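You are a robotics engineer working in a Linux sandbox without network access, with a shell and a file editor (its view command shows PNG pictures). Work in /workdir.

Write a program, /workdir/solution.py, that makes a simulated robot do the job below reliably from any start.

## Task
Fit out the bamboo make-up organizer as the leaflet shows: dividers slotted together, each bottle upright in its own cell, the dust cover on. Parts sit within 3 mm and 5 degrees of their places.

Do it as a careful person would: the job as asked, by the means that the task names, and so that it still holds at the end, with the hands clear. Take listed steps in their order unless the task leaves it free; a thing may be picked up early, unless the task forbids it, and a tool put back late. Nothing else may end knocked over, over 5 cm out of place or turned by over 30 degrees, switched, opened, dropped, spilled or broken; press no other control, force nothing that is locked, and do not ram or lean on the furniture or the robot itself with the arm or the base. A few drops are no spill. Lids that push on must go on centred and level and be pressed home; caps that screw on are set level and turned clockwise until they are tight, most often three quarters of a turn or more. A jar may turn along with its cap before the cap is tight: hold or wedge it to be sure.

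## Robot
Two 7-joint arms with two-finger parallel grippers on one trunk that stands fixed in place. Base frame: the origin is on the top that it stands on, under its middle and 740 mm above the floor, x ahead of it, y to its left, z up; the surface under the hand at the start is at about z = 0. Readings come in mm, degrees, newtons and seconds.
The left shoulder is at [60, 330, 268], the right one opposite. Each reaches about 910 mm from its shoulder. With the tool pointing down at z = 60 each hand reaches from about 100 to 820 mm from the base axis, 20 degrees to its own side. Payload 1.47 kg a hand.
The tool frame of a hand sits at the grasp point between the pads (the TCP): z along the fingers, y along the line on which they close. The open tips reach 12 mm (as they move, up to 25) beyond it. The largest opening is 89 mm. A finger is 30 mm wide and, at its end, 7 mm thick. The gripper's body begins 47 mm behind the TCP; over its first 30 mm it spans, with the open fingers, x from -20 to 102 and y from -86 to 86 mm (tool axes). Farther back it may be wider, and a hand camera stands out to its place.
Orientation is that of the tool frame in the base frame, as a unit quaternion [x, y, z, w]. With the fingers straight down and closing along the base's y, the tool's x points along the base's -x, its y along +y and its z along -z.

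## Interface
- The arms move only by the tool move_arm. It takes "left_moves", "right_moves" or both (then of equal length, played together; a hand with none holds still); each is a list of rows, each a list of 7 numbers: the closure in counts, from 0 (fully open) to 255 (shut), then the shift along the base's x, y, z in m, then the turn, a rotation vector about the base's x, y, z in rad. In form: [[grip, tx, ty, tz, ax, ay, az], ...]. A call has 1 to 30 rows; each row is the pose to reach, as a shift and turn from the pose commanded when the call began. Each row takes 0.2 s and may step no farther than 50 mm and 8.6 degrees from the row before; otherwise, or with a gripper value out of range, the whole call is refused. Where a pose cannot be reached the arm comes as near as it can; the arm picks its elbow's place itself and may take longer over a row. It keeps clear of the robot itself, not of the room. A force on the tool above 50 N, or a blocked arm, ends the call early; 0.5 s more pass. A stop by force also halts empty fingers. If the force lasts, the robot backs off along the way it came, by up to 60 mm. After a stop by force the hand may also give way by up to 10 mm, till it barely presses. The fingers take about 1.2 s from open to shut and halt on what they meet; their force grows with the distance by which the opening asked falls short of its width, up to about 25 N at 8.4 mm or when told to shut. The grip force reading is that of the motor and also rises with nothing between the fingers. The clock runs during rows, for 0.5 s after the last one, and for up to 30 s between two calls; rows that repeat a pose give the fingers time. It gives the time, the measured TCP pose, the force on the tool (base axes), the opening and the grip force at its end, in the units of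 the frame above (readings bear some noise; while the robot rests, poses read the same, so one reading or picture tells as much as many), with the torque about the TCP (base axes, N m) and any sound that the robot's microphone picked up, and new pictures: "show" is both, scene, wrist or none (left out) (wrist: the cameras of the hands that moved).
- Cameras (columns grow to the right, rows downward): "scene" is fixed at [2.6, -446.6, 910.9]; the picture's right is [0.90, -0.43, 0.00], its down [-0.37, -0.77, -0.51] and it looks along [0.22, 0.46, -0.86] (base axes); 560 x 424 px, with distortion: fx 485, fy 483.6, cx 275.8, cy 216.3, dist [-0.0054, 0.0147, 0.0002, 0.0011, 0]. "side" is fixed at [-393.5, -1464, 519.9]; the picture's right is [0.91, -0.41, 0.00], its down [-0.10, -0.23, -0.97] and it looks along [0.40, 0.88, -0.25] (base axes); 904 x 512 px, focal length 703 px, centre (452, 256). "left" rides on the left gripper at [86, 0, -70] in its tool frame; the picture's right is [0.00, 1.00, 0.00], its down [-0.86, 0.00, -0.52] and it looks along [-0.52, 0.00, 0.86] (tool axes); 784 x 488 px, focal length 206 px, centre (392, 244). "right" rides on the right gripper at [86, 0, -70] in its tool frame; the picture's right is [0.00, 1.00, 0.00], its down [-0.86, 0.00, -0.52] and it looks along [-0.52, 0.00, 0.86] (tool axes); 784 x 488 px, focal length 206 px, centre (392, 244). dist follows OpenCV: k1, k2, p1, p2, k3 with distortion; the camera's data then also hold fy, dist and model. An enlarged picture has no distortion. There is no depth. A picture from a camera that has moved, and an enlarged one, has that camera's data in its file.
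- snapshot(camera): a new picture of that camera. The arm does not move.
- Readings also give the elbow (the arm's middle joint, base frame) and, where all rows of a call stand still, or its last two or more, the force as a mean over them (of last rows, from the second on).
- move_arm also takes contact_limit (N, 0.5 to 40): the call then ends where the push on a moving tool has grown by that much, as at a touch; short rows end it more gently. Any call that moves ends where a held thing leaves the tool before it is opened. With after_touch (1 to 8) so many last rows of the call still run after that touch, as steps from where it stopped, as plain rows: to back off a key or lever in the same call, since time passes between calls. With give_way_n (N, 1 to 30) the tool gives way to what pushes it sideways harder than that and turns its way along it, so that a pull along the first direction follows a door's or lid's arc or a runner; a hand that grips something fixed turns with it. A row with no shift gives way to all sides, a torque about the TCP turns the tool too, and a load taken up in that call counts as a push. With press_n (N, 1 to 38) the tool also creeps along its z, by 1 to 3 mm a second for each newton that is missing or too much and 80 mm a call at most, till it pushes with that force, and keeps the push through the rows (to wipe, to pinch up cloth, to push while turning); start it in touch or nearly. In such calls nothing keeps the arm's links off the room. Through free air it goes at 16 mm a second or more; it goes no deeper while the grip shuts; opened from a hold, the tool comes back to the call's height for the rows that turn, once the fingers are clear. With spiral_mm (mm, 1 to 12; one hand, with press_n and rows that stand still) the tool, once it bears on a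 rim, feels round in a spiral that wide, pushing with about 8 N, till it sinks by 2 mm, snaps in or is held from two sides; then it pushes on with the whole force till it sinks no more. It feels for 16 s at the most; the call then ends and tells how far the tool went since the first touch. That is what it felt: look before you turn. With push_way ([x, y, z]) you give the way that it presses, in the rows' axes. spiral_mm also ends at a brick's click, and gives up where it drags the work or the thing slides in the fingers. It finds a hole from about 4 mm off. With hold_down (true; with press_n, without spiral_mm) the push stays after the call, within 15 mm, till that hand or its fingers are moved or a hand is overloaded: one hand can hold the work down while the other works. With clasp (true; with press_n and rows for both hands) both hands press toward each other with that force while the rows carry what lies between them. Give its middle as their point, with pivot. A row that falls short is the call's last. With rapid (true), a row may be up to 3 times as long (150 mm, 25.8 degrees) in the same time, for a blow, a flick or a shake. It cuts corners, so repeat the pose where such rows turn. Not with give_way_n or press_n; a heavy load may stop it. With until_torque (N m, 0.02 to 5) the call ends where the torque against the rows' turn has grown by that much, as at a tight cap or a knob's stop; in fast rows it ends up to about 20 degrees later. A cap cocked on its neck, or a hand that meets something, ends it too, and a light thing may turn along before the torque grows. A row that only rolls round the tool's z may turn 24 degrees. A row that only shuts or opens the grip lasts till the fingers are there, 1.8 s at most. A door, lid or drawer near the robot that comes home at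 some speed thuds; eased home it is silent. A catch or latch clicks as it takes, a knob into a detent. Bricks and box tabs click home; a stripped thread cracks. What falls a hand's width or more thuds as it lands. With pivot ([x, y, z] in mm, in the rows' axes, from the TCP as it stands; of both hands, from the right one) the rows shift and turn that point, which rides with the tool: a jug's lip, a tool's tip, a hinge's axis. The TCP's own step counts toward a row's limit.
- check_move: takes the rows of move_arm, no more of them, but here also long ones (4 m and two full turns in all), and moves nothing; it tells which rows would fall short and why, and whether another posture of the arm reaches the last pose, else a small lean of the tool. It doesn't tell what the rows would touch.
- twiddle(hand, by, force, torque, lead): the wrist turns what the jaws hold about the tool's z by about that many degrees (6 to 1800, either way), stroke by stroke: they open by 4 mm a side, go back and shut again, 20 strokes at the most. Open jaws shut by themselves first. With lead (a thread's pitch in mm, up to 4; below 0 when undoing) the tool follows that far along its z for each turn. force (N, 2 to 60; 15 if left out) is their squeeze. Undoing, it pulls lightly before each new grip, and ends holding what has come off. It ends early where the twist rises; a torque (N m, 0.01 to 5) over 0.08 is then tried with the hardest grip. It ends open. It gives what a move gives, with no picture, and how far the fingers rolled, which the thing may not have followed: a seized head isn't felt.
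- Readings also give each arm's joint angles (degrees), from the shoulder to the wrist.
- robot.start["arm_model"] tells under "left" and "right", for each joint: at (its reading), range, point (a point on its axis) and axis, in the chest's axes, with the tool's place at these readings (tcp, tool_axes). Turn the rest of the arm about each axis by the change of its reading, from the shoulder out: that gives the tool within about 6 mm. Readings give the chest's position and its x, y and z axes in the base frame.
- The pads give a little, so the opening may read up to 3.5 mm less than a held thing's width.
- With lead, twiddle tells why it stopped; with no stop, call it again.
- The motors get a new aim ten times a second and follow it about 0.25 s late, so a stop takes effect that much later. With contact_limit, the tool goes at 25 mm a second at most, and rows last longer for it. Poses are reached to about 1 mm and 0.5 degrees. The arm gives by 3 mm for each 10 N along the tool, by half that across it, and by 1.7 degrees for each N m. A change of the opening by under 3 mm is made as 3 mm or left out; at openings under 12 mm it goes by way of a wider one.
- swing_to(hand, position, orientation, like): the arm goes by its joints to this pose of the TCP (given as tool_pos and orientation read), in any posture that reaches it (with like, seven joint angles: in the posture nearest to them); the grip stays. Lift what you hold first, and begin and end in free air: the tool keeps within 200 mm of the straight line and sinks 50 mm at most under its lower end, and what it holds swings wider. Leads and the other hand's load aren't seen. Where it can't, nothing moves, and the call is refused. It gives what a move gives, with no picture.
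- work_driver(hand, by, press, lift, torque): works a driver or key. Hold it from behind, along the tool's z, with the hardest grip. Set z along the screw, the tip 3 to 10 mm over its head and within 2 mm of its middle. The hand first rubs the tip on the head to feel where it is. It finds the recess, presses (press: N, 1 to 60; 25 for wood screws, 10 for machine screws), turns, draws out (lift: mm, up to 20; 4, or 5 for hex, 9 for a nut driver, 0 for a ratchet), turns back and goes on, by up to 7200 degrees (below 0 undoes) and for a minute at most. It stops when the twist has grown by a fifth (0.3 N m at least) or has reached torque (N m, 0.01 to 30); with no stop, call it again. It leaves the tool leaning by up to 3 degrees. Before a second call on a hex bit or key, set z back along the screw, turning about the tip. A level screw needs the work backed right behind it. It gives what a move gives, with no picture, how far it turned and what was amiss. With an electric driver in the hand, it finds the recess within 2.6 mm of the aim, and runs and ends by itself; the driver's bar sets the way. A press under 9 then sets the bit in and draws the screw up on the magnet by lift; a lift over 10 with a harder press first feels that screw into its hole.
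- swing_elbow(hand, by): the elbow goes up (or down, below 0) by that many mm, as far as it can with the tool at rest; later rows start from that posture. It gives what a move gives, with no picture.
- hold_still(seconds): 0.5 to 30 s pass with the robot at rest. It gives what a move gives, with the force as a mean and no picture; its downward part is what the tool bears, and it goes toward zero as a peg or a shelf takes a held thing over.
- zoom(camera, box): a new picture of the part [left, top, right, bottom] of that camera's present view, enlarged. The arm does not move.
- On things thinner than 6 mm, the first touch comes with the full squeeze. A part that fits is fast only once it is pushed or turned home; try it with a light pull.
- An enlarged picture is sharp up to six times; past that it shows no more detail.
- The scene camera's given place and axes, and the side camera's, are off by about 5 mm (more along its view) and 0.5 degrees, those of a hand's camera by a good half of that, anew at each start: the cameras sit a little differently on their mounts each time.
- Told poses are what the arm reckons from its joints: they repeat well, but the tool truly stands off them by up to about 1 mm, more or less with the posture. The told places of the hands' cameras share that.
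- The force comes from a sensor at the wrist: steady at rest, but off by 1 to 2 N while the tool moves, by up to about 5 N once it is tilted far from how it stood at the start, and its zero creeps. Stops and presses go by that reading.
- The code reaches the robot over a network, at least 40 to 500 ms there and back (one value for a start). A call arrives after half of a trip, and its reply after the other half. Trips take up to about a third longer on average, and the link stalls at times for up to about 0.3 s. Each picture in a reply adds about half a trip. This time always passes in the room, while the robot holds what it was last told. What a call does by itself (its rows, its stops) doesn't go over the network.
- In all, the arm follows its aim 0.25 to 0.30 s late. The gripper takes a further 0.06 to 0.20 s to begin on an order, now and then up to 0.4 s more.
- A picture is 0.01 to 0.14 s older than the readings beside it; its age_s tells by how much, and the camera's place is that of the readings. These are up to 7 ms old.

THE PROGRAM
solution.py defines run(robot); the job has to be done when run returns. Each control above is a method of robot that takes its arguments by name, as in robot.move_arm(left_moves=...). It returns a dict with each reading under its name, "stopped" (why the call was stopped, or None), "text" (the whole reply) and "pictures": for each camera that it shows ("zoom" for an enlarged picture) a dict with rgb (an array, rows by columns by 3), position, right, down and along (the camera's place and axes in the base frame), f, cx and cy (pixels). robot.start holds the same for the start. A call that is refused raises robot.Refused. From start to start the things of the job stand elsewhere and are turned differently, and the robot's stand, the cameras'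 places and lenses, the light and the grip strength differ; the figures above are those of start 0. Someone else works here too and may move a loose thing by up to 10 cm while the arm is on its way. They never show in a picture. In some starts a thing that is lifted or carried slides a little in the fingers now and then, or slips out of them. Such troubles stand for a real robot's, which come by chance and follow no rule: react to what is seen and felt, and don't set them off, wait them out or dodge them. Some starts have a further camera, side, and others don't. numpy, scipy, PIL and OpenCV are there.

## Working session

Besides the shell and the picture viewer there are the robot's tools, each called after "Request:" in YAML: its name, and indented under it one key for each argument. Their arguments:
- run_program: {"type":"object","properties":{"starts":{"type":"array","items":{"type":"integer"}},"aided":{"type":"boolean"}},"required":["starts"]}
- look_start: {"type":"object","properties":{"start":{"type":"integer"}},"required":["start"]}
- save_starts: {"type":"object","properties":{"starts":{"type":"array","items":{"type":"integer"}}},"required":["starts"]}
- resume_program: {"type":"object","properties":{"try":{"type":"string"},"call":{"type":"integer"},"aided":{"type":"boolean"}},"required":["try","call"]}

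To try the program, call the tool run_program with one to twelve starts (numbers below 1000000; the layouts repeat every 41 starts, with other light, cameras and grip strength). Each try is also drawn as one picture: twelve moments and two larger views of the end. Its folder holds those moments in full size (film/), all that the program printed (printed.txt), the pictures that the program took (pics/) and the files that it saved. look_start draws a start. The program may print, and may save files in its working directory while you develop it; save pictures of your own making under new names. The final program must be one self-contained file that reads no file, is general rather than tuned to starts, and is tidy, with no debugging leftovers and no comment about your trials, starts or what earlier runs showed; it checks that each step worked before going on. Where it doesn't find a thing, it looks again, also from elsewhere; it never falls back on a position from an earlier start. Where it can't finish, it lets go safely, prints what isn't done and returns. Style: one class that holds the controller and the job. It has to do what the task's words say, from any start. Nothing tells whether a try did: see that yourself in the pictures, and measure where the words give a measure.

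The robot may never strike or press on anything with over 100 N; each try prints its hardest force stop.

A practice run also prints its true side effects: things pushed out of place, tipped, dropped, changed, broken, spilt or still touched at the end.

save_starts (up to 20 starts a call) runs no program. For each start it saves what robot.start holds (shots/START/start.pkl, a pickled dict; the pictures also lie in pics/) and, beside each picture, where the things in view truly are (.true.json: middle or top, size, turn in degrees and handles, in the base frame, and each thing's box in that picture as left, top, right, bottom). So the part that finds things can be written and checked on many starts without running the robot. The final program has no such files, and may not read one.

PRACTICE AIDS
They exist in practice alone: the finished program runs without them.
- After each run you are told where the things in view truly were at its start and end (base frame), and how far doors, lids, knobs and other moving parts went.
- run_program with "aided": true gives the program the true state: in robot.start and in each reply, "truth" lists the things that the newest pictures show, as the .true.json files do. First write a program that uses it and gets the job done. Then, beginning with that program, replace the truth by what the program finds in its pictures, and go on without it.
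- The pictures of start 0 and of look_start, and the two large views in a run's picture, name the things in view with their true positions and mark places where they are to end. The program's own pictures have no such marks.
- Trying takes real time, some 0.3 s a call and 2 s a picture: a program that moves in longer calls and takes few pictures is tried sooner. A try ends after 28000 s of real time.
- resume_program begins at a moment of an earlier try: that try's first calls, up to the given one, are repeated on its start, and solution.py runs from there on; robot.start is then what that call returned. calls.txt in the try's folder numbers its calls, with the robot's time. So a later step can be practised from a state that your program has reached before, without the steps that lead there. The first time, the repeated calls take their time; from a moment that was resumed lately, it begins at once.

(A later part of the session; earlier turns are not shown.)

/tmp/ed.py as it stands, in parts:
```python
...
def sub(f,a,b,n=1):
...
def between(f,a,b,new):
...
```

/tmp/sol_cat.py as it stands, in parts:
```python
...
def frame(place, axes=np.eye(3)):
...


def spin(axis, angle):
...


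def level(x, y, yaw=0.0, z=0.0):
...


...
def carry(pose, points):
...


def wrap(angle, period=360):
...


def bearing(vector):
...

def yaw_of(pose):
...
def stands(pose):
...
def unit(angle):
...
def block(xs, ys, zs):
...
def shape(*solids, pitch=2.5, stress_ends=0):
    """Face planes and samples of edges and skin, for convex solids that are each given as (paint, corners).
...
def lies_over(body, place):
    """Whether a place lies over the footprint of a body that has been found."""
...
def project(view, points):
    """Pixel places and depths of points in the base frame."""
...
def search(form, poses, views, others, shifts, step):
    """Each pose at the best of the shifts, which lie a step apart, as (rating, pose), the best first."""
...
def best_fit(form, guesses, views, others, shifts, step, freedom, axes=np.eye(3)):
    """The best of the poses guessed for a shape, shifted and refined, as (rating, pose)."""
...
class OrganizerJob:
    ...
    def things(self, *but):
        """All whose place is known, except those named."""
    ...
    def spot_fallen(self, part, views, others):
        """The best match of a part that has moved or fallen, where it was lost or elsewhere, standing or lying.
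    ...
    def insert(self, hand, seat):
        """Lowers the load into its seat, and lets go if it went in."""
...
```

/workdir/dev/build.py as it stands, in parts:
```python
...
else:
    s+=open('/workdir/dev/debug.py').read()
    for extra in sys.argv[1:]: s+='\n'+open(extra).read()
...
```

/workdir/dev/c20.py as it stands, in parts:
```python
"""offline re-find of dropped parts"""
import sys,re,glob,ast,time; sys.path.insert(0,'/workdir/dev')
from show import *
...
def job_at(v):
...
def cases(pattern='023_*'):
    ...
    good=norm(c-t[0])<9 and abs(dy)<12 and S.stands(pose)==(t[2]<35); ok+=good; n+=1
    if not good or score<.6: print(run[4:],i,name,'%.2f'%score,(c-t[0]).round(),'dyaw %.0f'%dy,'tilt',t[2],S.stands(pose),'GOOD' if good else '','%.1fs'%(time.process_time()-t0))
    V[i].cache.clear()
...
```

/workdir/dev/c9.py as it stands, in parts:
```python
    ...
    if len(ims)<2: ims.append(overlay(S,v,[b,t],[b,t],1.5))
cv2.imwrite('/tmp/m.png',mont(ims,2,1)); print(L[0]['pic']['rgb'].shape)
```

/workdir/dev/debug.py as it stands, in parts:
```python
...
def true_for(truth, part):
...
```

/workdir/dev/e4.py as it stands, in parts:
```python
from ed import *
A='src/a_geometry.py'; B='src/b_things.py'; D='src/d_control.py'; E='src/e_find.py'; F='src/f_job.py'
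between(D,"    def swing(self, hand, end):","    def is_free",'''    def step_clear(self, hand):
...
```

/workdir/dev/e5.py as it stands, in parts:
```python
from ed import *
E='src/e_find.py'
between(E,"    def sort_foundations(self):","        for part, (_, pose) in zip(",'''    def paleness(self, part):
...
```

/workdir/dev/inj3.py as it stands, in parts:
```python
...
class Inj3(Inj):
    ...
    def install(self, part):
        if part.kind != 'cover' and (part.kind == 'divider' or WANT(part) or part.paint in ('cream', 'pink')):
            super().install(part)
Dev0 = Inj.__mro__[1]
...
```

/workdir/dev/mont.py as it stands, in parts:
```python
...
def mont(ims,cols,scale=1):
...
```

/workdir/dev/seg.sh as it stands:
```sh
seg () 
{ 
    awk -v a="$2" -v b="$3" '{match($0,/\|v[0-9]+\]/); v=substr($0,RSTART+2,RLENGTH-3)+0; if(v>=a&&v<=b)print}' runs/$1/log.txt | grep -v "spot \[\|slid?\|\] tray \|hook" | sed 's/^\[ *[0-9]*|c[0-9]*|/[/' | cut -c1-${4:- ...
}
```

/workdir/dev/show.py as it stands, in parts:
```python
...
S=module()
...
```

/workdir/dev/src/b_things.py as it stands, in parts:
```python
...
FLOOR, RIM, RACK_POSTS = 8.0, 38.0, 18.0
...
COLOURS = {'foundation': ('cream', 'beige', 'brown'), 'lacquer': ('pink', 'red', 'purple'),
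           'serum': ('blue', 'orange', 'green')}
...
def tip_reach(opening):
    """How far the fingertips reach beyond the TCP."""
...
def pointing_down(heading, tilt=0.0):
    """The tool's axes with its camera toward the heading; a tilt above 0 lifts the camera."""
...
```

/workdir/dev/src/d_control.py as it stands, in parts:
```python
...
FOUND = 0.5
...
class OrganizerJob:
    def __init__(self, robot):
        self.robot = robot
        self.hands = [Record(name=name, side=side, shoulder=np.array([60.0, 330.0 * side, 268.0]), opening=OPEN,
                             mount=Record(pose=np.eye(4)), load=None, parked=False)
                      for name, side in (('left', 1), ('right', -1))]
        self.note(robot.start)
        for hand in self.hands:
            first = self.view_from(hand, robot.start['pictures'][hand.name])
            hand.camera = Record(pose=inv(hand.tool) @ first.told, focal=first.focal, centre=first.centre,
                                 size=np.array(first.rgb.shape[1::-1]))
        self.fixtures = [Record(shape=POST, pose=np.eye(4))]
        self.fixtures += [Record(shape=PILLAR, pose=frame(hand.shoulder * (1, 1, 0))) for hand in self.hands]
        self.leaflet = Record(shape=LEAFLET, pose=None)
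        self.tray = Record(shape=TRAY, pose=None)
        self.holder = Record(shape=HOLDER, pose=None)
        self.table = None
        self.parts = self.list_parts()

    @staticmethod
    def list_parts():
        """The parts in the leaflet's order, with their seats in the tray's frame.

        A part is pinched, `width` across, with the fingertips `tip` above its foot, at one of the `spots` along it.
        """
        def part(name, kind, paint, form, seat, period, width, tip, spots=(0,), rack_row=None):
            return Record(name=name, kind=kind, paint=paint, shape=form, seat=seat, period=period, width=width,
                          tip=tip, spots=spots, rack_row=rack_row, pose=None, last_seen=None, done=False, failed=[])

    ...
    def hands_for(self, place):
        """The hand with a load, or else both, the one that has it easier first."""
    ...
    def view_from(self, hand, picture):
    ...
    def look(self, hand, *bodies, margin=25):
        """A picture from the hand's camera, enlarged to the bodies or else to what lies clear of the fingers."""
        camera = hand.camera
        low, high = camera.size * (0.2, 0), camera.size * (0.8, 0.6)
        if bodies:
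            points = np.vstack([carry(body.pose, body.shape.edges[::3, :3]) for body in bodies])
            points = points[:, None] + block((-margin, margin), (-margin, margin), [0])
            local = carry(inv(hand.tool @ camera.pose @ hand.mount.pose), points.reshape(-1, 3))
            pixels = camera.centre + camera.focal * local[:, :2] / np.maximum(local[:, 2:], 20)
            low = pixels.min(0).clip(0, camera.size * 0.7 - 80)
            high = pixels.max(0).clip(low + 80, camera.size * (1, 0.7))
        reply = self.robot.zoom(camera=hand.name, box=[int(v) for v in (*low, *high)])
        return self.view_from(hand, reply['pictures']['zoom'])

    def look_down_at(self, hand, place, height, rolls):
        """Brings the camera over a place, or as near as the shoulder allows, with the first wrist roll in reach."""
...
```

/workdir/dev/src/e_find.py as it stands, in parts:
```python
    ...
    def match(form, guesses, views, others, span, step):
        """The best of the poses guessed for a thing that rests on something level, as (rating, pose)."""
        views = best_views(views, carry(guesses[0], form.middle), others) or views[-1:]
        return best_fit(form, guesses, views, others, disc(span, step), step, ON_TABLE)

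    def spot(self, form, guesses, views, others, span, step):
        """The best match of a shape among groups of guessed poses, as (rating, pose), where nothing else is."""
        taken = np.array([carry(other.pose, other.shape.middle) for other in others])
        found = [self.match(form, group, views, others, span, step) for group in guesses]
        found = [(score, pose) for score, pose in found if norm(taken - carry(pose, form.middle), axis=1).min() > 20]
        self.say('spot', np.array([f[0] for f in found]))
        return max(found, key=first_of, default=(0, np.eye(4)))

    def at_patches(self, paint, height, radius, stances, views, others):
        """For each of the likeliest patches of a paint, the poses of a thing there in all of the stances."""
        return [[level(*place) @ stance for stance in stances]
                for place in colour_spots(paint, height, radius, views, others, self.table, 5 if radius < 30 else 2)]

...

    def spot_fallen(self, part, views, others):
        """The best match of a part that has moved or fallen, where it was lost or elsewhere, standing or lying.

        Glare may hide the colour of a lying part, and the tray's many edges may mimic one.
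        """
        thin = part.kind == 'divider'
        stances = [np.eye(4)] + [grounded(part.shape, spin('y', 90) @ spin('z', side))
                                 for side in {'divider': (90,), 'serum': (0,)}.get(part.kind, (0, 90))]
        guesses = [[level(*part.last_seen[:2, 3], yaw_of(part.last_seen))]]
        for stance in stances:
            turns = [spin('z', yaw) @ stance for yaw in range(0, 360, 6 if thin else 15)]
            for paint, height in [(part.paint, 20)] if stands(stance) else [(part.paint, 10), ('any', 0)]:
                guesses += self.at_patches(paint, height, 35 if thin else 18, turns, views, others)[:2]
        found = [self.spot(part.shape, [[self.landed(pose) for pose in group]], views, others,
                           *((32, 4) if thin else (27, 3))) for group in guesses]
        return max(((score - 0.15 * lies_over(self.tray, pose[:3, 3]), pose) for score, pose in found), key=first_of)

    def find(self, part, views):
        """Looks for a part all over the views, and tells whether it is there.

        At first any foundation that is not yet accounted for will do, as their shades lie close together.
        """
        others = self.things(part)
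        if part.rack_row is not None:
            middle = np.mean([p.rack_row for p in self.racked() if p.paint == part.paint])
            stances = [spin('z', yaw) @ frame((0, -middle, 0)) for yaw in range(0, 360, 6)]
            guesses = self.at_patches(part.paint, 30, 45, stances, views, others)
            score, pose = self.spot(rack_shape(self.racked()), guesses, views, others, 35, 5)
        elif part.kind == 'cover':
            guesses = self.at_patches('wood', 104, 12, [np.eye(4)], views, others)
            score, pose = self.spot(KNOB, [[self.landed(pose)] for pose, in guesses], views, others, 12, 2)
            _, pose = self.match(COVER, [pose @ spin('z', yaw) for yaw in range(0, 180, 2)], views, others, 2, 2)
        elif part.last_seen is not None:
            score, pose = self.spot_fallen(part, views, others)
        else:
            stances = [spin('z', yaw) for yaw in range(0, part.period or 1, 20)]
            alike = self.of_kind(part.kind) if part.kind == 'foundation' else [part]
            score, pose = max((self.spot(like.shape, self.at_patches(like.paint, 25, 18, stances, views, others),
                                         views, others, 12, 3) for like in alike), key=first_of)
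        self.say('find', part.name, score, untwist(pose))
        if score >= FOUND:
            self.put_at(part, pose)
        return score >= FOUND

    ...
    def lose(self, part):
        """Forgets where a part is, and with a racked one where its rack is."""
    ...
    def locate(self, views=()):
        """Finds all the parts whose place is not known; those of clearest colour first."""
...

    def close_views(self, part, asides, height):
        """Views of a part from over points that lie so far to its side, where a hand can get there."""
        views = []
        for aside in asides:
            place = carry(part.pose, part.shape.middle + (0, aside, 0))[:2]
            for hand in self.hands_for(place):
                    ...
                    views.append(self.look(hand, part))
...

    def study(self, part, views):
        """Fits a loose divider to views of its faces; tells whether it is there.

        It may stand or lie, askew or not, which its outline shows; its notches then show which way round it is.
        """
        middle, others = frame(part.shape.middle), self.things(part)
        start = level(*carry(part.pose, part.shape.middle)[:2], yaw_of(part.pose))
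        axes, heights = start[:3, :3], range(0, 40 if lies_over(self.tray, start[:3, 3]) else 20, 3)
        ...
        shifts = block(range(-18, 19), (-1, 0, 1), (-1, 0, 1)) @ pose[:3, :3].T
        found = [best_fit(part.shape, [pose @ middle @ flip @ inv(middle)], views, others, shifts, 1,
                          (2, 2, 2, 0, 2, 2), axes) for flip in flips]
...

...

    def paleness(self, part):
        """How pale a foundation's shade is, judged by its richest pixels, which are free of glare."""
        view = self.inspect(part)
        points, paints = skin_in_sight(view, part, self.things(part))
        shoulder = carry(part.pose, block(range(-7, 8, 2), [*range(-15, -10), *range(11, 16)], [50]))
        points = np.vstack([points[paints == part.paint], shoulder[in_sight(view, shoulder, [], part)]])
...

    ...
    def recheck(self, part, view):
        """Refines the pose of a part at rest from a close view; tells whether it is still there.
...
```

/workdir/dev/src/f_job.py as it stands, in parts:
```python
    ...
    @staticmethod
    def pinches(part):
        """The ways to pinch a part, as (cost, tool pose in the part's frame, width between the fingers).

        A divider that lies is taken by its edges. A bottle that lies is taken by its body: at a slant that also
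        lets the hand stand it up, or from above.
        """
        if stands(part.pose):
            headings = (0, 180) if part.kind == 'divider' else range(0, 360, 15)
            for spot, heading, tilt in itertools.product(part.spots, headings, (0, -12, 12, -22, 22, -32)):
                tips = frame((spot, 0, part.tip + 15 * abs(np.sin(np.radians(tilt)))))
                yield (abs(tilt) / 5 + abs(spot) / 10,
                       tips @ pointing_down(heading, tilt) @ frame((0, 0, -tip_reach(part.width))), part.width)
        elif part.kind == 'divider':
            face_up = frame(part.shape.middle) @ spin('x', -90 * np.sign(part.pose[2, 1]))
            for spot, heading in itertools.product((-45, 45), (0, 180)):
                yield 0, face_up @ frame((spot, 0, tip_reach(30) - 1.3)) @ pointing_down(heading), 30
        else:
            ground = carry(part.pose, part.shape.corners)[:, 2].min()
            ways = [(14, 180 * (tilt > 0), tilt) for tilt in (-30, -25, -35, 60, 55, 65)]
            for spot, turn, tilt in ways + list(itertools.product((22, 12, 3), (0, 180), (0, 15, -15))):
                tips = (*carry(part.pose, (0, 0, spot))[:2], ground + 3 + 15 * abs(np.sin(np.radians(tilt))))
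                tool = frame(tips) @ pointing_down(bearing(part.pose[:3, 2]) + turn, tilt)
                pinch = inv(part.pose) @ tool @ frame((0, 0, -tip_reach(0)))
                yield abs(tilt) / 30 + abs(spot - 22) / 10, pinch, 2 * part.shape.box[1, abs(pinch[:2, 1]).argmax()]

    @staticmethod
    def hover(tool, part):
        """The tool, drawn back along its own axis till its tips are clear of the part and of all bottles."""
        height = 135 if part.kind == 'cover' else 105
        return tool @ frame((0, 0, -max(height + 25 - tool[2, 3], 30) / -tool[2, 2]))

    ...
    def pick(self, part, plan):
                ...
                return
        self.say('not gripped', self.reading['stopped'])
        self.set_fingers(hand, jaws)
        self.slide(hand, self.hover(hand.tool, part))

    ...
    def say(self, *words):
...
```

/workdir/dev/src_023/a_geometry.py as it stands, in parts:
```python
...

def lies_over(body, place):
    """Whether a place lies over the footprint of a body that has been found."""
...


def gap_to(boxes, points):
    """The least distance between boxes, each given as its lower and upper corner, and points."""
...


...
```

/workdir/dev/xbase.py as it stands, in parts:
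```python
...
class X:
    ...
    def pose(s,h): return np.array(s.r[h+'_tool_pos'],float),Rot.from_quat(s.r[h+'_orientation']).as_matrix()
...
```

```bash
cd /workdir; grep -h "landed" runs/026_start*/log.txt | sed 's/^\[ *[0-9]*|c[0-9]*|/[/; s/from \[.*\] -*[0-9]* \[(/(/' | cut -c1-120; grep -h "blocked" runs/026_start0/log.txt | cut -c1-400; source dev/seg.sh; seg 026_start0 21 24 200 | tail -8
cat > /tmp/t.py <<'EOF'
import sys; sys.path.insert(0,'/workdir/dev')
from c20 import *
ims=[]
for run,V,i,name,last,ts in cases('026_*'):
    v=V[i]; c=S.project(v,np.array([ts[0][0]]))[0][0].astype(int); im=cv2.copyMakeBorder(v.rgb[...,::-1],120,120,120,120,0)[c[1]+30:c[1]+210,c[0]+30:c[0]+210]
    im=cv2.resize(im,(320,320),interpolation=cv2.INTER_CUBIC); cv2.putText(im,'%s v%d t%d'%(run[9:],i,ts[0][2]),(5,20),0,.6,(0,0,255),2); ims.append(im)
cv2.imwrite('/tmp/m.png',mont(ims,4,1))
EOF
python3 /tmp/t.py
```

```text
[v69] landed beige foundation ([443.0, 94.0, 52.0], 101.0, 54, [15.0, 90.0])]
[v86] landed red lacquer ([399.0, 7.0, 73.0], -128.0, 0, [38.0, 108.0])]
[v125] landed orange serum ([428.0, 44.0, 46.0], -107.0, 79, [14.0, 78.0])]
[v71] landed beige foundation ([262.0, 76.0, 75.0], 128.0, 0, [38.0, 112.0])]
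[v152] landed red lacquer ([274.0, 12.0, 54.0], -46.0, 90, [38.0, 69.0])]
[v264] landed orange serum ([288.0, -9.0, 50.0], -130.0, 95, [22.0, 78.0])]
[v69] landed beige foundation ([302.0, -31.0, 52.0], 3.0, 56, [16.0, 89.0])]
[v132] landed red lacquer ([277.0, 85.0, 41.0], 3.0, 56, [8.0, 73.0])]
[v181] landed orange serum ([358.0, 51.0, 58.0], -47.0, 64, [21.0, 95.0])]
[v69] landed beige foundation ([476.0, -99.0, 56.0], -93.0, 58, [20.0, 93.0])]
[v105] landed red lacquer ([500.0, -169.0, 42.0], 168.0, 65, [8.0, 75.0])]
[v188] landed orange serum ([435.0, -142.0, 72.0], -20.0, 63, [35.0, 109.0])]
[ 197|c101|v23] SHORT right stopped in row 6 (left hand): the arm was blocked (arm near the other arm); the commanded pose is now the measured one [-4.49 -0.53 22.28 -0.06 -0.08 -0.09] 4.80 [-0.3  0.2 -0.2]
[v21] recheck long divider 1 0.62 [ 0.39  0.57 -0.03]
[v22] recheck long divider 1 0.57 [0.42 0.11 0.02]
[v22] grip 4.80 [ 33.  28.  42. 126. -30.  24.  -3.]
[v23] load 0.58 [ 0.08  0.12  0.04  0.05 -0.2  -0.02]
[v23]   true load [0.33 0.35 0.04] yaw -0.34 tilt 0 gap 4.80
[v23] SHORT right stopped in row 6 (left hand): the arm was blocked (arm near the other arm); the commanded pose is now the measured one [-4.49 -0.53 22.28 -0.06 -0.08 -0.09] 4.80 [-0.3  0.2 -0.2]
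[v23]   check: right (row 1: the arm would meet the other arm; short by 14.0 mm and 0.0 degrees; another posture of the 
[v23] STEP CLEAR right 60 0
```

View /tmp/m.png

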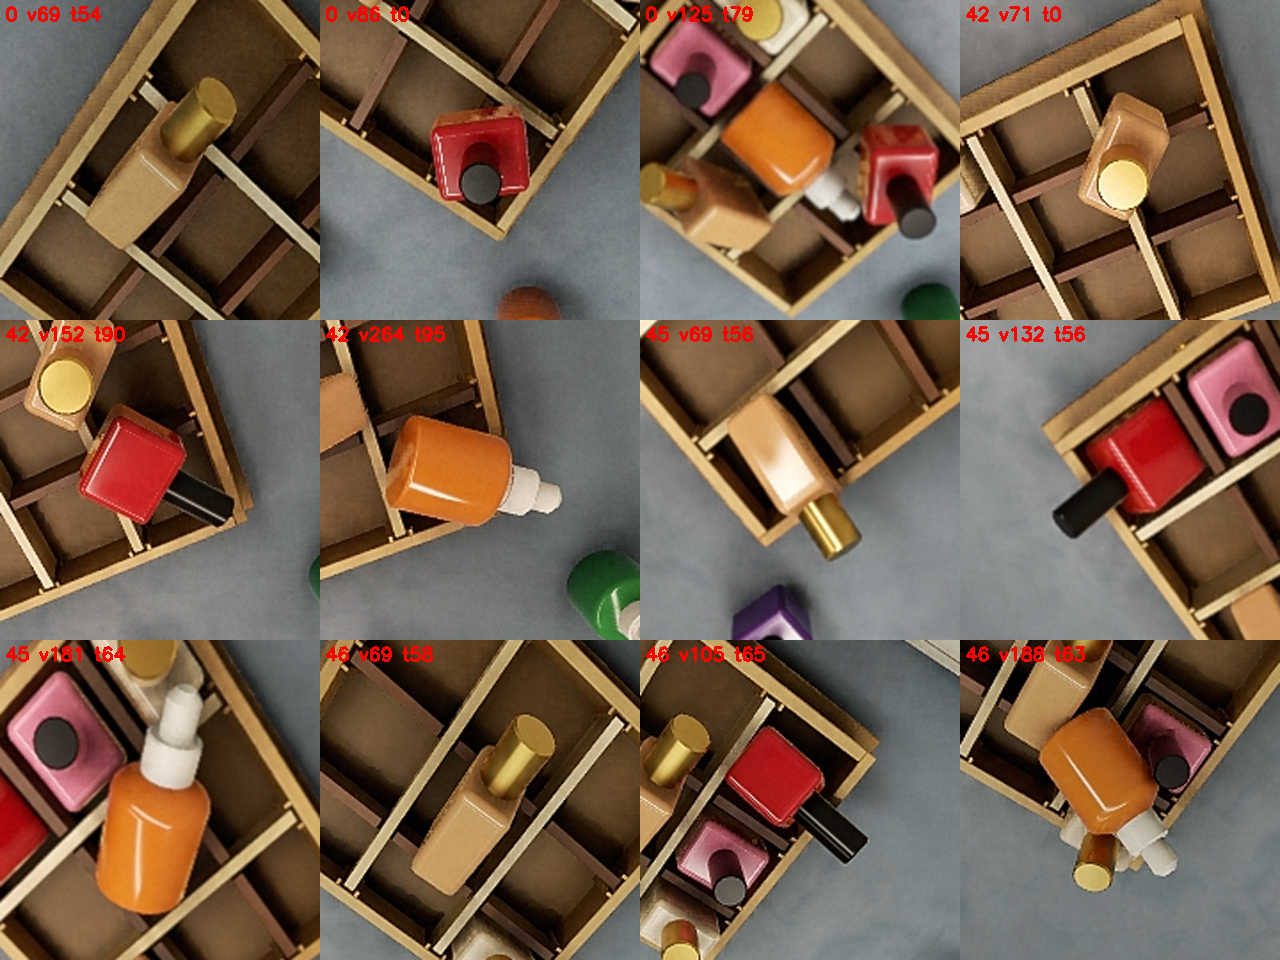

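```bash
cd /workdir; cat > /tmp/t.py <<'EOF'
import sys; sys.path.insert(0,'/workdir/dev')
from c20 import *
def refine(p,pose,views,others):
    mid=S.frame(p.shape.middle)
    g=[pose@mid@S.spin('XYZ',t)@inv(mid) for t in S.block((-12,0,12),(-12,0,12),(-25,0,25) if p.period else [0])]
    return S.best_fit(p.shape,g,views,others,S.block((-6,-3,0,3,6),(-6,-3,0,3,6),(-8,0,8)),3,(4,4,4,8,8,8))
def on_tray(J,p,views):
    others=J.things(p); mid=S.frame(p.shape.middle); T=J.tray.pose
    rolls=(0,90) if p.period else [0]
    g=[T@S.frame((0,0,52))@S.spin('ZYZ',t)@inv(mid) for t in S.block(range(0,360,30),(30,58,88),rolls)]
    g+=[T@S.level(0,0,yaw,z) for yaw in range(0,p.period or 1,30) for z in (8,38)]
    found=S.search(p.shape,g,views,others,S.block(range(-78,79,6),range(-90,91,6),[0])@T[:3,:3].T,6)
    return max((refine(p,pose,views,others) for _,pose in found[:5]),key=S.first_of)
for pat,want in(('026_*','.'),('023_start4[25]','beige f|brown f|red l|orange s')):
  for run,V,i,name,last,ts in cases(pat):
    if not re.search(want,name): continue
    J=job_at(V[i]); p=[p for p in J.parts if p.name==name][0]; p.last_seen=last; p.pose=None
    t0=time.process_time(); score,pose=on_tray(J,p,[V[i]]); t1=time.process_time()-t0
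    s2,pose2=J.spot_fallen(p,[V[i]],J.things(p))
    c=S.carry(pose,p.shape.middle); t=ts[0]
    print(run[2:],i,name[:9],'%.2f'%score,(c-t[0]).round(),'tilt',t[2],'%.0f'%np.degrees(np.arccos(pose[2,2])),'| old %.2f %.0f'%(s2,norm(S.carry(pose2,p.shape.middle)-t[0])),'%.0fs'%t1,flush=True)
    V[i].cache.clear()
EOF
python3 /tmp/t.py
```

```text
6_start0 69 beige fou 0.61 [-50. -21.  11.] tilt 54 88 | old 0.47 80 5s
6_start0 86 red lacqu 0.67 [-2. -0. -4.] tilt 0 1 | old 0.52 31 4s
6_start0 125 orange se 0.69 [-2.  2. -2.] tilt 79 76 | old 0.44 13 3s
6_start42 71 beige fou 0.71 [-0. -1. -6.] tilt 0 1 | old 0.42 74 4s
6_start42 152 red lacqu 0.71 [-1. -5. -9.] tilt 90 72 | old 0.60 1 4s
6_start42 264 orange se 0.81 [-1.  0. -1.] tilt 95 90 | old 0.62 9 2s
6_start45 69 beige fou 0.73 [ 80. 122. -15.] tilt 56 0 | old 0.49 55 4s
6_start45 132 red lacqu 0.75 [-1.  1.  0.] tilt 56 57 | old 0.55 14 4s
6_start45 181 orange se 0.78 [-1. -1. -6.] tilt 64 70 | old 0.46 5 2s
6_start46 69 beige fou 0.68 [-1. -2. -1.] tilt 58 58 | old 0.37 57 4s
6_start46 105 red lacqu 0.83 [-1.  0.  1.] tilt 65 72 | old 0.50 17 4s
6_start46 188 orange se 0.71 [ -6.   1. -23.] tilt 63 107 | old 0.35 33 3s
3_start42 124 beige fou 0.65 [-35. 259.  52.] tilt 90 47 | old 0.57 1 5s
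3_start42 151 brown fou 0.50 [-123.  419.   49.] tilt 90 89 | old 0.56 0 4s
3_start42 194 red lacqu 0.83 [-309.   91.    9.] tilt 0 45 | old 0.79 1 4s
3_start42 236 orange se 0.49 [-152.   32.   21.] tilt 0 95 | old 0.78 1 2s
3_start45 119 beige fou 0.59 [96.  0. 22.] tilt 0 89 | old 0.71 1 4s
3_start45 133 brown fou 0.56 [108. 274.  41.] tilt 90 59 | old 0.56 2 3s
3_start45 172 red lacqu 0.52 [ 62. 245.   9.] tilt 0 46 | old 0.74 1 4s
3_start45 308 orange se 0.47 [102. 223.  27.] tilt 91 11 | old 0.67 1 2s
```

```bash
cd /workdir/dev; cp -r src src_026; cat > /tmp/e.py <<'EOF'
import sys; sys.path.insert(0,'/workdir/dev')
from ed import *
D,E,F,C,B='src/d_control.py','src/e_find.py','src/f_job.py','src/c_vision.py','src/b_things.py'
between(E,'    def spot(self,','    def at_patches(','''    def spot(self, form, guesses, views, others, span, step):
        """The best match of a shape among groups of guessed poses, as (rating, pose)."""
        return best_apart(form, [self.match(form, group, views, others, span, step) for group in guesses], others)

''')
sub(C,'''    return best



def fit_mount''','''    return best


def best_apart(form, found, others):
    """The best of the matches, each given as (rating, pose), that lie where nothing else is."""
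    taken = np.array([carry(other.pose, other.shape.middle) for other in others])
    return max(((score, pose) for score, pose in found if norm(taken - carry(pose, form.middle), axis=1).min() > 20),
               key=first_of, default=(0, np.eye(4)))


def fit_mount''')
sub(E,'''    def spot_fallen(self, part, views, others):''','''    def spot_on_tray(self, part, views, others):
        """The best match of a bottle that has fallen onto the tray, where it may rest at any slant."""
        form, tray, middle = part.shape, self.tray.pose, frame(part.shape.middle)
        guesses = [tray @ level(0, 0, yaw, z) for yaw in range(0, part.period or 1, 30) for z in (FLOOR, RIM)]
        guesses += [tray @ frame((0, 0, 52)) @ spin('ZYZ', turn) @ inv(middle)
                    for turn in block(range(0, 360, 30), (30, 58, 88), range(0, part.period or 1, 90))]
        rough = search(form, guesses, views, others, block(range(-78, 79, 6), range(-90, 91, 6), [0]) @ tray[:3, :3].T, 6)
        turns = block((-12, 0, 12), (-12, 0, 12), (-25, 0, 25) if part.period else [0])
        shifts = block(range(-6, 7, 3), range(-6, 7, 3), range(-12, 21, 4))
        found = [best_fit(form, [pose @ middle @ spin('XYZ', turn) @ inv(middle) for turn in turns], views, others,
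                          shifts, 3, (4, 4, 4, 8, 8, 8)) for _, pose in rough[:10]]
        return best_apart(form, found, others)

    def spot_fallen(self, part, views, others):''')
sub(E,'''                           *((32, 4) if thin else (27, 3))) for group in guesses]
''','''                           *((32, 4) if thin else (27, 3))) for group in guesses]
        found += [] if thin else [self.spot_on_tray(part, views, others)]
''')
between(E,'    def close_views(','    def study(','''    def close_views(self, body, asides, height):
        """Views of a thing from over points that lie so far to its side, where a hand can get there."""
        views = []
        for aside in asides:
            place = carry(body.pose, body.shape.middle)[:2] + aside * unit(yaw_of(body.pose) + 90)[:2]
            for hand in self.hands_for(place):
                if self.look_down_at(hand, place, height, (0, 50, -50, 100, -100)):
                    views.append(self.look(hand, body))
                    break
        return views

''')
sub(E,'''    def study(self, part, views):
        """Fits a loose divider to views of its faces; tells whether it is there.
''','''    def spot_divider(self, part, views, others):
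        """The best match of a loose divider in views of its faces.
''')
sub(E,"        middle, others = frame(part.shape.middle), self.things(part)\n        start = level(","        middle = frame(part.shape.middle)\n        start = level(")
between(E,"        found = [best_fit(part.shape, [pose @ middle @ flip","    def paleness(",'''        return max((best_fit(part.shape, [pose @ middle @ flip @ inv(middle)], views, others, shifts, 1,
                             (2, 2, 2, 0, 2, 2), axes) for flip in flips), key=first_of)

    def study(self, part, surroundings, spot):
        """Measures a part that may rest askew from two sides; tells whether it is there."""
        views = self.close_views(surroundings, (85, -85), 150)
        score, pose = spot(part, views, self.things(part)) if views else (0, None)
        self.say('study', score, len(views))
        if score > FOUND:
            part.pose = pose
        return score > FOUND

    def inspect(self, part):
        """Confirms a part from close by, seeking it anew if it is not where it was."""
        for _ in range(4):
            self.locate()
            if part.kind == 'divider' and part.rack_row is None:
                there = self.study(part, part, self.spot_divider)
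            elif part.kind in COLOURS and lies_over(self.tray, part.pose[:3, 3]):
                there = self.study(part, self.tray, self.spot_on_tray)
            else:
                there = any(self.recheck(part, view) for view in self.close_views(part, [0], 200))
            if there:
                return
            self.lose(part)
        raise RuntimeError(f'the {part.name} could not be seen closely')

''')
sub(E,"        view = self.inspect(part)\n","        self.inspect(part)\n        view = self.latest_view\n")
sub(D,"        return self.view_from(hand, reply['pictures']['zoom'])","        self.latest_view = self.view_from(hand, reply['pictures']['zoom'])\n        return self.latest_view")
sub(D,"        self.table = None\n","        self.table = self.latest_view = None\n")
between(F,'    def pinches(part):','    @staticmethod\n    def hover','''    def pinches(part):
        """The ways to pinch a part, as (cost, tool pose in the part's frame, width between the fingers).

        A divider that lies is taken by its edges. A bottle that lies may also be taken by its body: at a slant
        that lets the hand stand it up, or from above.
        """
        thin = part.kind == 'divider'
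        if thin and not stands(part.pose):
            face_up = frame(part.shape.middle) @ spin('x', -90 * np.sign(part.pose[2, 1]))
            for spot, heading in itertools.product((-45, 45), (0, 180)):
                yield 0, face_up @ frame((spot, 0, tip_reach(30) - 1.3)) @ pointing_down(heading), 30
            return
        for spot, heading, tilt in itertools.product(part.spots, range(0, 360, 180 if thin else 15),
                                                     (0, -12, 12, -22, 22, -32, 32)):
            tips = frame((spot, 0, part.tip + 15 * abs(np.sin(np.radians(tilt)))))
            pinch = tips @ pointing_down(heading, tilt) @ frame((0, 0, -tip_reach(part.width)))
            lean = np.degrees(np.arccos(np.clip(-(part.pose @ pinch)[2, 2], -1, 1)))
            if lean < 62:
                yield lean / 10 + abs(tilt) / 10 + abs(spot) / 10, pinch, part.width
        if abs(part.pose[2, 2]) < 0.3:
            ground = carry(part.pose, part.shape.middle)[2] - abs(part.pose[2, :2]) @ part.shape.box[1, :2] / (
                abs(part.pose[2, :2]).sum() if part.kind == 'serum' else 1)
            ways = [(14, 180 * (tilt > 0), tilt) for tilt in (-30, -25, -35, 60, 55, 65)]
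            for spot, turn, tilt in ways + list(itertools.product((22, 12, 3), (0, 180), (0, 15, -15))):
                tips = (*carry(part.pose, (0, 0, spot))[:2], ground + 3 + 15 * abs(np.sin(np.radians(tilt))))
                tool = frame(tips) @ pointing_down(bearing(part.pose[:3, 2]) + turn, tilt)
                pinch = inv(part.pose) @ tool @ frame((0, 0, -tip_reach(0)))
                yield abs(tilt) / 30 + abs(spot - 22) / 10, pinch, 2 * part.shape.box[1, abs(pinch[:2, 1]).argmax()]

''')
sub(F,'''            ground = carry(part.pose, part.shape.middle)[2] - abs(part.pose[2, :2]) @ part.shape.box[1, :2] / (
                abs(part.pose[2, :2]).sum() if part.kind == 'serum' else 1)
''','''            ground = carry(part.pose, part.shape.cloud)[:, 2].min()
            ground = max(ground, RIM) if lies_over(self.tray, part.pose[:3, 3]) else ground
''')
sub(F,"    @staticmethod\n    def pinches(part):","    def pinches(self, part):")
sub(F,'''        self.say('not gripped', self.reading['stopped'])
''','''            if hand.gap < 1:
                part.rack_row = None
                self.lose(part)
        self.say('not gripped', self.reading['stopped'])
''')
sub('debug.py',"""    def study(self, part, views):
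        ok = super().study(part, views)
        t = true_for(self.truth, part)
        if t:
            self.say('  true study', (np.array(t['centre']) - carry(part.pose, part.shape.middle)) @ spin('z', yaw_of(part.pose))[:3, :3], 'yaw', wrap(t['yaw'] - yaw_of(part.pose), part.period),""","""    def study(self, part, *more):
        ok = super().study(part, *more)
        t = true_for(self.truth, part)
        if t:
            self.say('  true study', (np.array(t['centre']) - carry(part.pose, part.shape.middle)) @ spin('z', yaw_of(part.pose))[:3, :3], 'yaw', wrap(t['yaw'] - yaw_of(part.pose), part.period or 1),""")
EOF
python3 /tmp/e.py; cd ..; python3 dev/c20.py 'foundation|lacquer|serum' | grep -v GOOD; sed -i 's/^            super().install(part)$/            super().install(part)/' dev/inj3.py; python3 dev/build.py dev/inj.py dev/inj3.py
```

```text
start0 115 brown foundation 0.49 [266. 206.  46.] dyaw 0 tilt 90 False  10.9s
start60 132 brown foundation 0.54 [ -2. 320.  28.] dyaw 0 tilt 90 False  9.6s
52 54
1912 lines
```

```bash
cd /workdir/dev; cat > /tmp/e.py <<'EOF'
import sys; sys.path.insert(0,'/workdir/dev')
from ed import *
D,E,F,C,B='src/d_control.py','src/e_find.py','src/f_job.py','src/c_vision.py','src/b_things.py'
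between(E,"        found += [] if thin else","    def find(self, part, views):",'''        on_table = max(((score + 0.08 * (not stands(pose)), pose) for score, pose in found
                        if not lies_over(self.tray, pose[:3, 3])), key=first_of, default=(0, None))
        if on_table[0] >= FOUND:
            return on_table
        score, pose = max(found, key=first_of) if thin else self.spot_on_tray(part, views, others)
        return score - 0.15, pose

''')
sub(E,"        Glare may hide the colour of a lying part, and the tray's many edges may mimic one.\n","        The table comes first. Glare may hide the colour of a lying part, and the tray's many edges may mimic one.\n")
EOF
python3 /tmp/e.py; cd ..; python3 dev/c20.py 'foundation|lacquer|serum|divider' | grep -v "True GOOD"; sed "s/'023_\*'/'026_*'/; s/if not good or score<.6/if 1/" dev/c20.py > /tmp/c21.py; python3 /tmp/c21.py
```

```text
start0 115 brown foundation 0.55 [ 3.  1. -0.] dyaw 0 tilt 90 False GOOD 3.6s
start46 107 short divider 2 0.64 [ 0.  0. -0.] dyaw -180 tilt 0 True  3.2s
start52 24 long divider 1 0.57 [-7. -1. -6.] dyaw 0 tilt 28 True  4.3s
start60 93 short divider 2 0.77 [ 1. 16. -0.] dyaw 0 tilt 90 False  3.9s
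start60 132 brown foundation 0.53 [ 3. -2. -0.] dyaw 0 tilt 90 False GOOD 3.5s
74 77
start0 69 beige foundation 0.47 [ -5. -24.  13.] dyaw 0 tilt 54 False  11.3s
start0 86 red lacquer 0.53 [ -2.  -2. -13.] dyaw 10 tilt 0 True  10.0s
start0 125 orange serum 0.51 [ 187. -107.  -26.] dyaw 0 tilt 79 False  2.8s
start42 71 beige foundation 0.55 [ -1.  -4. -17.] dyaw -7 tilt 0 True  10.8s
start42 152 red lacquer 0.63 [ -2.  -9. -19.] dyaw 0 tilt 90 False  10.4s
start42 264 orange serum 0.66 [-1.  0. -1.] dyaw 0 tilt 95 False GOOD 6.1s
start45 69 beige foundation 0.55 [ 0. 53. -4.] dyaw 0 tilt 56 False  10.6s
start45 132 red lacquer 0.60 [-1.  0. -3.] dyaw 0 tilt 56 False GOOD 11.0s
start45 181 orange serum 0.64 [-1. -0. -5.] dyaw 0 tilt 64 False GOOD 6.7s
start46 69 beige foundation 0.57 [-12.   3.  22.] dyaw 0 tilt 58 True  11.7s
start46 105 red lacquer 0.58 [ 109. -308.  -26.] dyaw 0 tilt 65 False  4.7s
start46 188 orange serum 0.55 [-0. -0.  0.] dyaw 0 tilt 63 False GOOD 6.5s
4 12
```

```bash
cd /workdir/dev; cat > /tmp/e.py <<'EOF'
import sys; sys.path.insert(0,'/workdir/dev')
from ed import *
D,E,F,C,B='src/d_control.py','src/e_find.py','src/f_job.py','src/c_vision.py','src/b_things.py'
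between('src/a_geometry.py','def lies_over(','def gap_to(','''def lies_over(body, place, margin=0):
    """Whether a place lies over the footprint of a body that has been found."""
    return body.pose is not None and (abs(carry(inv(body.pose), (*place[:2], 0))) < body.shape.box[1] + margin)[:2].all()


'''.replace("    return body.pose is not None and (abs(carry(inv(body.pose), (*place[:2], 0))) < body.shape.box[1] + margin)[:2].all()","    if body.pose is None:\n        return False\n    return (abs(carry(inv(body.pose), (*place[:2], 0))) < body.shape.box[1] + margin)[:2].all()"))
between(E,"        on_table = max(","        if on_table[0]",'''        glare = 0.08 * (part.kind == 'foundation')
        on_table = max(((score + glare * (not stands(pose)), pose) for score, pose in found
                        if not (lies_over(self.tray, pose[:3, 3]) or lies_over(self.leaflet, pose[:3, 3], 15))),
                       key=first_of, default=(0, None))
''')
sub(E,"Glare may hide the colour of a lying part, and the tray's many edges may mimic one.","Glare may hide a lying foundation's shade, and the tray's many edges may mimic a part.")
EOF
python3 /tmp/e.py; cd ..; python3 /tmp/c21.py 'orange|red'; python3 dev/build.py dev/inj.py dev/inj3.py
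```

```text
start0 86 red lacquer 0.53 [ -2.  -2. -13.] dyaw 10 tilt 0 True  11.9s
start0 125 orange serum 0.54 [-1.  2. -3.] dyaw 0 tilt 79 False GOOD 6.5s
start42 152 red lacquer 0.63 [ -2.  -9. -19.] dyaw 0 tilt 90 False  11.7s
start42 264 orange serum 0.66 [-1.  0. -1.] dyaw 0 tilt 95 False GOOD 6.3s
start45 132 red lacquer 0.60 [-1.  0. -3.] dyaw 0 tilt 56 False GOOD 10.8s
start45 181 orange serum 0.64 [-1. -0. -5.] dyaw 0 tilt 64 False GOOD 6.2s
start46 105 red lacquer 0.67 [-1. -1. -1.] dyaw 0 tilt 65 False GOOD 10.5s
start46 188 orange serum 0.55 [-0. -0.  0.] dyaw 0 tilt 63 False GOOD 6.3s
6 8
1920 lines
```

Request:
run_program:
  starts: [0,42,45,46]
  aided: true

```text
start 0: the program ran to its end; ended at 1122 s after 761 calls; force stops 0; side effects: none; picture: runs/027_start0/film.png
truly, at the start (base frame, mm): bamboo organizer middle [439.0, 53.0, 19.0], turned 101.0 degrees; long brown divider middle [134.0, 176.0, 23.0], turned -81.0 degrees; short cream divider middle [213.0, 189.0, 23.0], turned -81.0 degrees; long brown divider middle [174.0, 182.0, 23.0], turned -81.0 degrees; short cream divider middle [253.0, 195.0, 23.0], turned -81.0 degrees; brown foundation bottle middle [173.0, -283.0, 37.0], turned 122.0 degrees; beige foundation bottle middle [439.0, -215.0, 37.0], turned 117.0 degrees; cream foundation bottle middle [377.0, -198.0, 37.0], turned -18.0 degrees; purple nail lacquer bottle middle [193.0, -25.0, 35.0], turned -23.0 degrees; red nail lacquer bottle middle [358.0, -398.0, 35.0], turned -121.0 degrees; pink nail lacquer bottle middle [531.0, -105.0, 35.0], turned 45.0 degrees; green serum bottle middle [275.0, 43.0, 39.0], turned -53.0 degrees; orange serum bottle middle [342.0, -87.0, 39.0], turned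 173.0 degrees; blue serum bottle middle [285.0, -257.0, 39.0], turned -107.0 degrees; clear dust cover middle [527.0, 297.0, 55.0], turned 59.0 degrees; divider holder middle [193.0, 186.0, 9.0], turned -81.0 degrees
truly, at the end (base frame, mm): bamboo organizer middle [439.0, 53.0, 19.0], turned 101.0 degrees; long brown divider middle [436.0, 67.0, 23.0], turned 11.0 degrees; short cream divider middle [413.0, 48.0, 23.0], turned 101.0 degrees; long brown divider middle [445.0, 23.0, 23.0], turned 11.0 degrees; short cream divider middle [466.0, 58.0, 23.0], turned 101.0 degrees; brown foundation bottle middle [173.0, -283.0, 37.0], turned 122.0 degrees; beige foundation bottle middle [449.0, 7.0, 45.0], turned 100.0 degrees; cream foundation bottle middle [501.0, 15.0, 45.0], turned -80.0 degrees; purple nail lacquer bottle middle [193.0, -25.0, 35.0], turned -23.0 degrees; red nail lacquer bottle middle [440.0, 45.0, 43.0], turned -78.0 degrees; pink nail lacquer bottle middle [492.0, 56.0, 43.0], turned 101.0 degrees; green serum bottle middle [275.0, 43.0, 39.0], turned -53.0 degrees; orange serum bottle middle [430.0, 92.0, 47.0], turned -159.0 degrees; blue serum bottle middle [285.0, -257.0, 39.0], turned -107.0 degrees; clear dust cover middle [527.0, 297.0, 55.0], turned 59.0 degrees

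END done 9 events 0 worst 411.3 mm 56 deg; bad: 5 cpu 217 MB 411

start 42: the program ran to its end; ended at 1051 s after 715 calls; force stops 0; side effects: none; picture: runs/027_start42/film.png
truly, at the start (base frame, mm): bamboo organizer middle [223.0, 43.0, 19.0], turned -93.0 degrees; long brown divider middle [207.0, 240.0, 23.0], turned -95.0 degrees; short cream divider middle [286.0, 232.0, 23.0], turned -95.0 degrees; long brown divider middle [247.0, 236.0, 23.0], turned -95.0 degrees; short cream divider middle [326.0, 229.0, 23.0], turned -95.0 degrees; brown foundation bottle middle [380.0, -375.0, 37.0], turned -112.0 degrees; beige foundation bottle middle [186.0, -188.0, 37.0], turned 136.0 degrees; cream foundation bottle middle [512.0, -252.0, 37.0], turned 28.0 degrees; purple nail lacquer bottle middle [291.0, -297.0, 35.0], turned -98.0 degrees; red nail lacquer bottle middle [484.0, -40.0, 35.0], turned 89.0 degrees; pink nail lacquer bottle middle [325.0, -180.0, 35.0], turned 92.0 degrees; green serum bottle middle [341.0, -108.0, 39.0], turned 73.0 degrees; orange serum bottle middle [399.0, -8.0, 39.0], turned -95.0 degrees; blue serum bottle middle [396.0, -213.0, 39.0], turned 77.0 degrees; clear dust cover middle [573.0, 305.0, 55.0], turned 77.0 degrees; organizer leaflet middle [691.0, -103.0, 133.0], turned -87.0 degrees
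truly, at the end (base frame, mm): bamboo organizer middle [224.0, 43.0, 19.0], turned -93.0 degrees; long brown divider middle [223.0, 29.0, 23.0], turned -3.0 degrees; short cream divider middle [250.0, 42.0, 23.0], turned -93.0 degrees; long brown divider middle [225.0, 74.0, 23.0], turned -3.0 degrees; short cream divider middle [197.0, 45.0, 23.0], turned -93.0 degrees; brown foundation bottle middle [380.0, -375.0, 37.0], turned -112.0 degrees; beige foundation bottle middle [227.0, 91.0, 45.0], turned -93.0 degrees; cream foundation bottle middle [173.0, 97.0, 45.0], turned 87.0 degrees; purple nail lacquer bottle middle [291.0, -297.0, 35.0], turned -98.0 degrees; red nail lacquer bottle middle [224.0, 51.0, 43.0], turned 87.0 degrees; pink nail lacquer bottle middle [171.0, 55.0, 43.0], turned 86.0 degrees; green serum bottle middle [341.0, -108.0, 39.0], turned 73.0 degrees; orange serum bottle middle [226.0, 57.0, 117.0], turned -89.0 degrees; blue serum bottle middle [396.0, -213.0, 39.0], turned 77.0 degrees; clear dust cover middle [573.0, 305.0, 55.0], turned 77.0 degrees
[1030|c710|v135] FAILED the orange serum could not be seen closely
END done 8 events 1 worst 475.0 mm 19 deg; bad: 6 cpu 160 MB 413

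start 45: the program ran to its end; ended at 1316 s after 793 calls; force stops 0; side effects: none; picture: runs/027_start45/film.png
truly, at the start (base frame, mm): bamboo organizer middle [334.0, 34.0, 19.0], turned -177.0 degrees; long brown divider middle [228.0, 268.0, 23.0], turned -106.0 degrees; short cream divider middle [305.0, 246.0, 23.0], turned -106.0 degrees; long brown divider middle [266.0, 257.0, 23.0], turned -106.0 degrees; short cream divider middle [343.0, 235.0, 23.0], turned -106.0 degrees; brown foundation bottle middle [157.0, -375.0, 37.0], turned -127.0 degrees; beige foundation bottle middle [207.0, -6.0, 37.0], turned 2.0 degrees; cream foundation bottle middle [551.0, -219.0, 37.0], turned -44.0 degrees; purple nail lacquer bottle middle [237.0, -103.0, 35.0], turned 93.0 degrees; red nail lacquer bottle middle [331.0, -275.0, 35.0], turned -9.0 degrees; pink nail lacquer bottle middle [474.0, -210.0, 35.0], turned -132.0 degrees; green serum bottle middle [489.0, 1.0, 39.0], turned 76.0 degrees; orange serum bottle middle [222.0, -209.0, 39.0], turned -23.0 degrees; blue serum bottle middle [407.0, -197.0, 39.0], turned -150.0 degrees; clear dust cover middle [507.0, 365.0, 55.0], turned -175.0 degrees; organizer leaflet middle [692.0, -159.0, 133.0], turned -88.0 degrees
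truly, at the end (base frame, mm): bamboo organizer middle [336.0, 59.0, 19.0], turned 174.0 degrees; long brown divider middle [322.0, 60.0, 23.0], turned -96.0 degrees; short cream divider middle [334.0, 32.0, 23.0], turned 174.0 degrees; long brown divider middle [366.0, 56.0, 23.0], turned -96.0 degrees; short cream divider middle [339.0, 86.0, 23.0], turned 174.0 degrees; brown foundation bottle middle [157.0, -375.0, 37.0], turned -127.0 degrees; beige foundation bottle middle [292.0, -1.0, 53.0], turned -6.0 degrees; cream foundation bottle middle [390.0, 109.0, 45.0], turned -11.0 degrees; purple nail lacquer bottle middle [237.0, -103.0, 35.0], turned 93.0 degrees; red nail lacquer bottle middle [344.0, 53.0, 43.0], turned -6.0 degrees; pink nail lacquer bottle middle [349.0, 110.0, 43.0], turned 173.0 degrees; green serum bottle middle [489.0, 1.0, 39.0], turned 76.0 degrees; orange serum bottle middle [296.0, 63.0, 47.0], turned -76.0 degrees; blue serum bottle middle [407.0, -197.0, 39.0], turned -150.0 degrees; clear dust cover middle [507.0, 365.0, 55.0], turned -175.0 degrees
[ 791|c481|v89] FAILED no way was found to bring the beige foundation to its place
END done 8 events 1 worst 437.0 mm 81 deg; bad: 7 cpu 198 MB 415

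start 46: the program ran to its end; ended at 945 s after 604 calls; force stops 0; side effects: none; picture: runs/027_start46/film.png
truly, at the start (base frame, mm): bamboo organizer middle [471.0, -99.0, 19.0], turned -6.0 degrees; long brown divider middle [214.0, 131.0, 23.0], turned -127.0 degrees; short cream divider middle [278.0, 82.0, 23.0], turned -127.0 degrees; long brown divider middle [246.0, 107.0, 23.0], turned -127.0 degrees; short cream divider middle [310.0, 58.0, 23.0], turned -127.0 degrees; brown foundation bottle middle [119.0, -214.0, 37.0], turned -113.0 degrees; beige foundation bottle middle [392.0, -253.0, 37.0], turned -84.0 degrees; cream foundation bottle middle [511.0, -313.0, 37.0], turned -25.0 degrees; purple nail lacquer bottle middle [279.0, -47.0, 35.0], turned 43.0 degrees; red nail lacquer bottle middle [283.0, -221.0, 35.0], turned 161.0 degrees; pink nail lacquer bottle middle [315.0, -352.0, 35.0], turned 166.0 degrees; green serum bottle middle [135.0, -445.0, 39.0], turned -62.0 degrees; orange serum bottle middle [150.0, -46.0, 39.0], turned -39.0 degrees; blue serum bottle middle [431.0, -357.0, 39.0], turned -153.0 degrees; clear dust cover middle [566.0, 190.0, 55.0], turned 173.0 degrees; organizer leaflet middle [677.0, -270.0, 133.0], turned -90.0 degrees
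truly, at the end (base frame, mm): bamboo organizer middle [471.0, -99.0, 19.0], turned -6.0 degrees; long brown divider middle [486.0, -100.0, 23.0], turned -96.0 degrees; short cream divider middle [474.0, -72.0, 23.0], turned -6.0 degrees; long brown divider middle [441.0, -96.0, 23.0], turned -96.0 degrees; short cream divider middle [469.0, -125.0, 23.0], turned -6.0 degrees; brown foundation bottle middle [119.0, -214.0, 37.0], turned -113.0 degrees; beige foundation bottle middle [423.0, -94.0, 45.0], turned -6.0 degrees; cream foundation bottle middle [417.0, -146.0, 45.0], turned -6.0 degrees; purple nail lacquer bottle middle [279.0, -47.0, 35.0], turned 43.0 degrees; red nail lacquer bottle middle [464.0, -99.0, 43.0], turned 174.0 degrees; pink nail lacquer bottle middle [455.0, -153.0, 43.0], turned 179.0 degrees; green serum bottle middle [135.0, -445.0, 39.0], turned -62.0 degrees; orange serum bottle middle [565.0, -171.0, 19.0], turned -5.0 degrees; blue serum bottle middle [431.0, -357.0, 39.0], turned -153.0 degrees; clear dust cover middle [566.0, 190.0, 55.0], turned 173.0 degrees
[ 929|c600|v114] FAILED no way was found to bring the orange serum to its place
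END done 8 events 1 worst 549.4 mm 91 deg; bad: 7 cpu 123 MB 398
```

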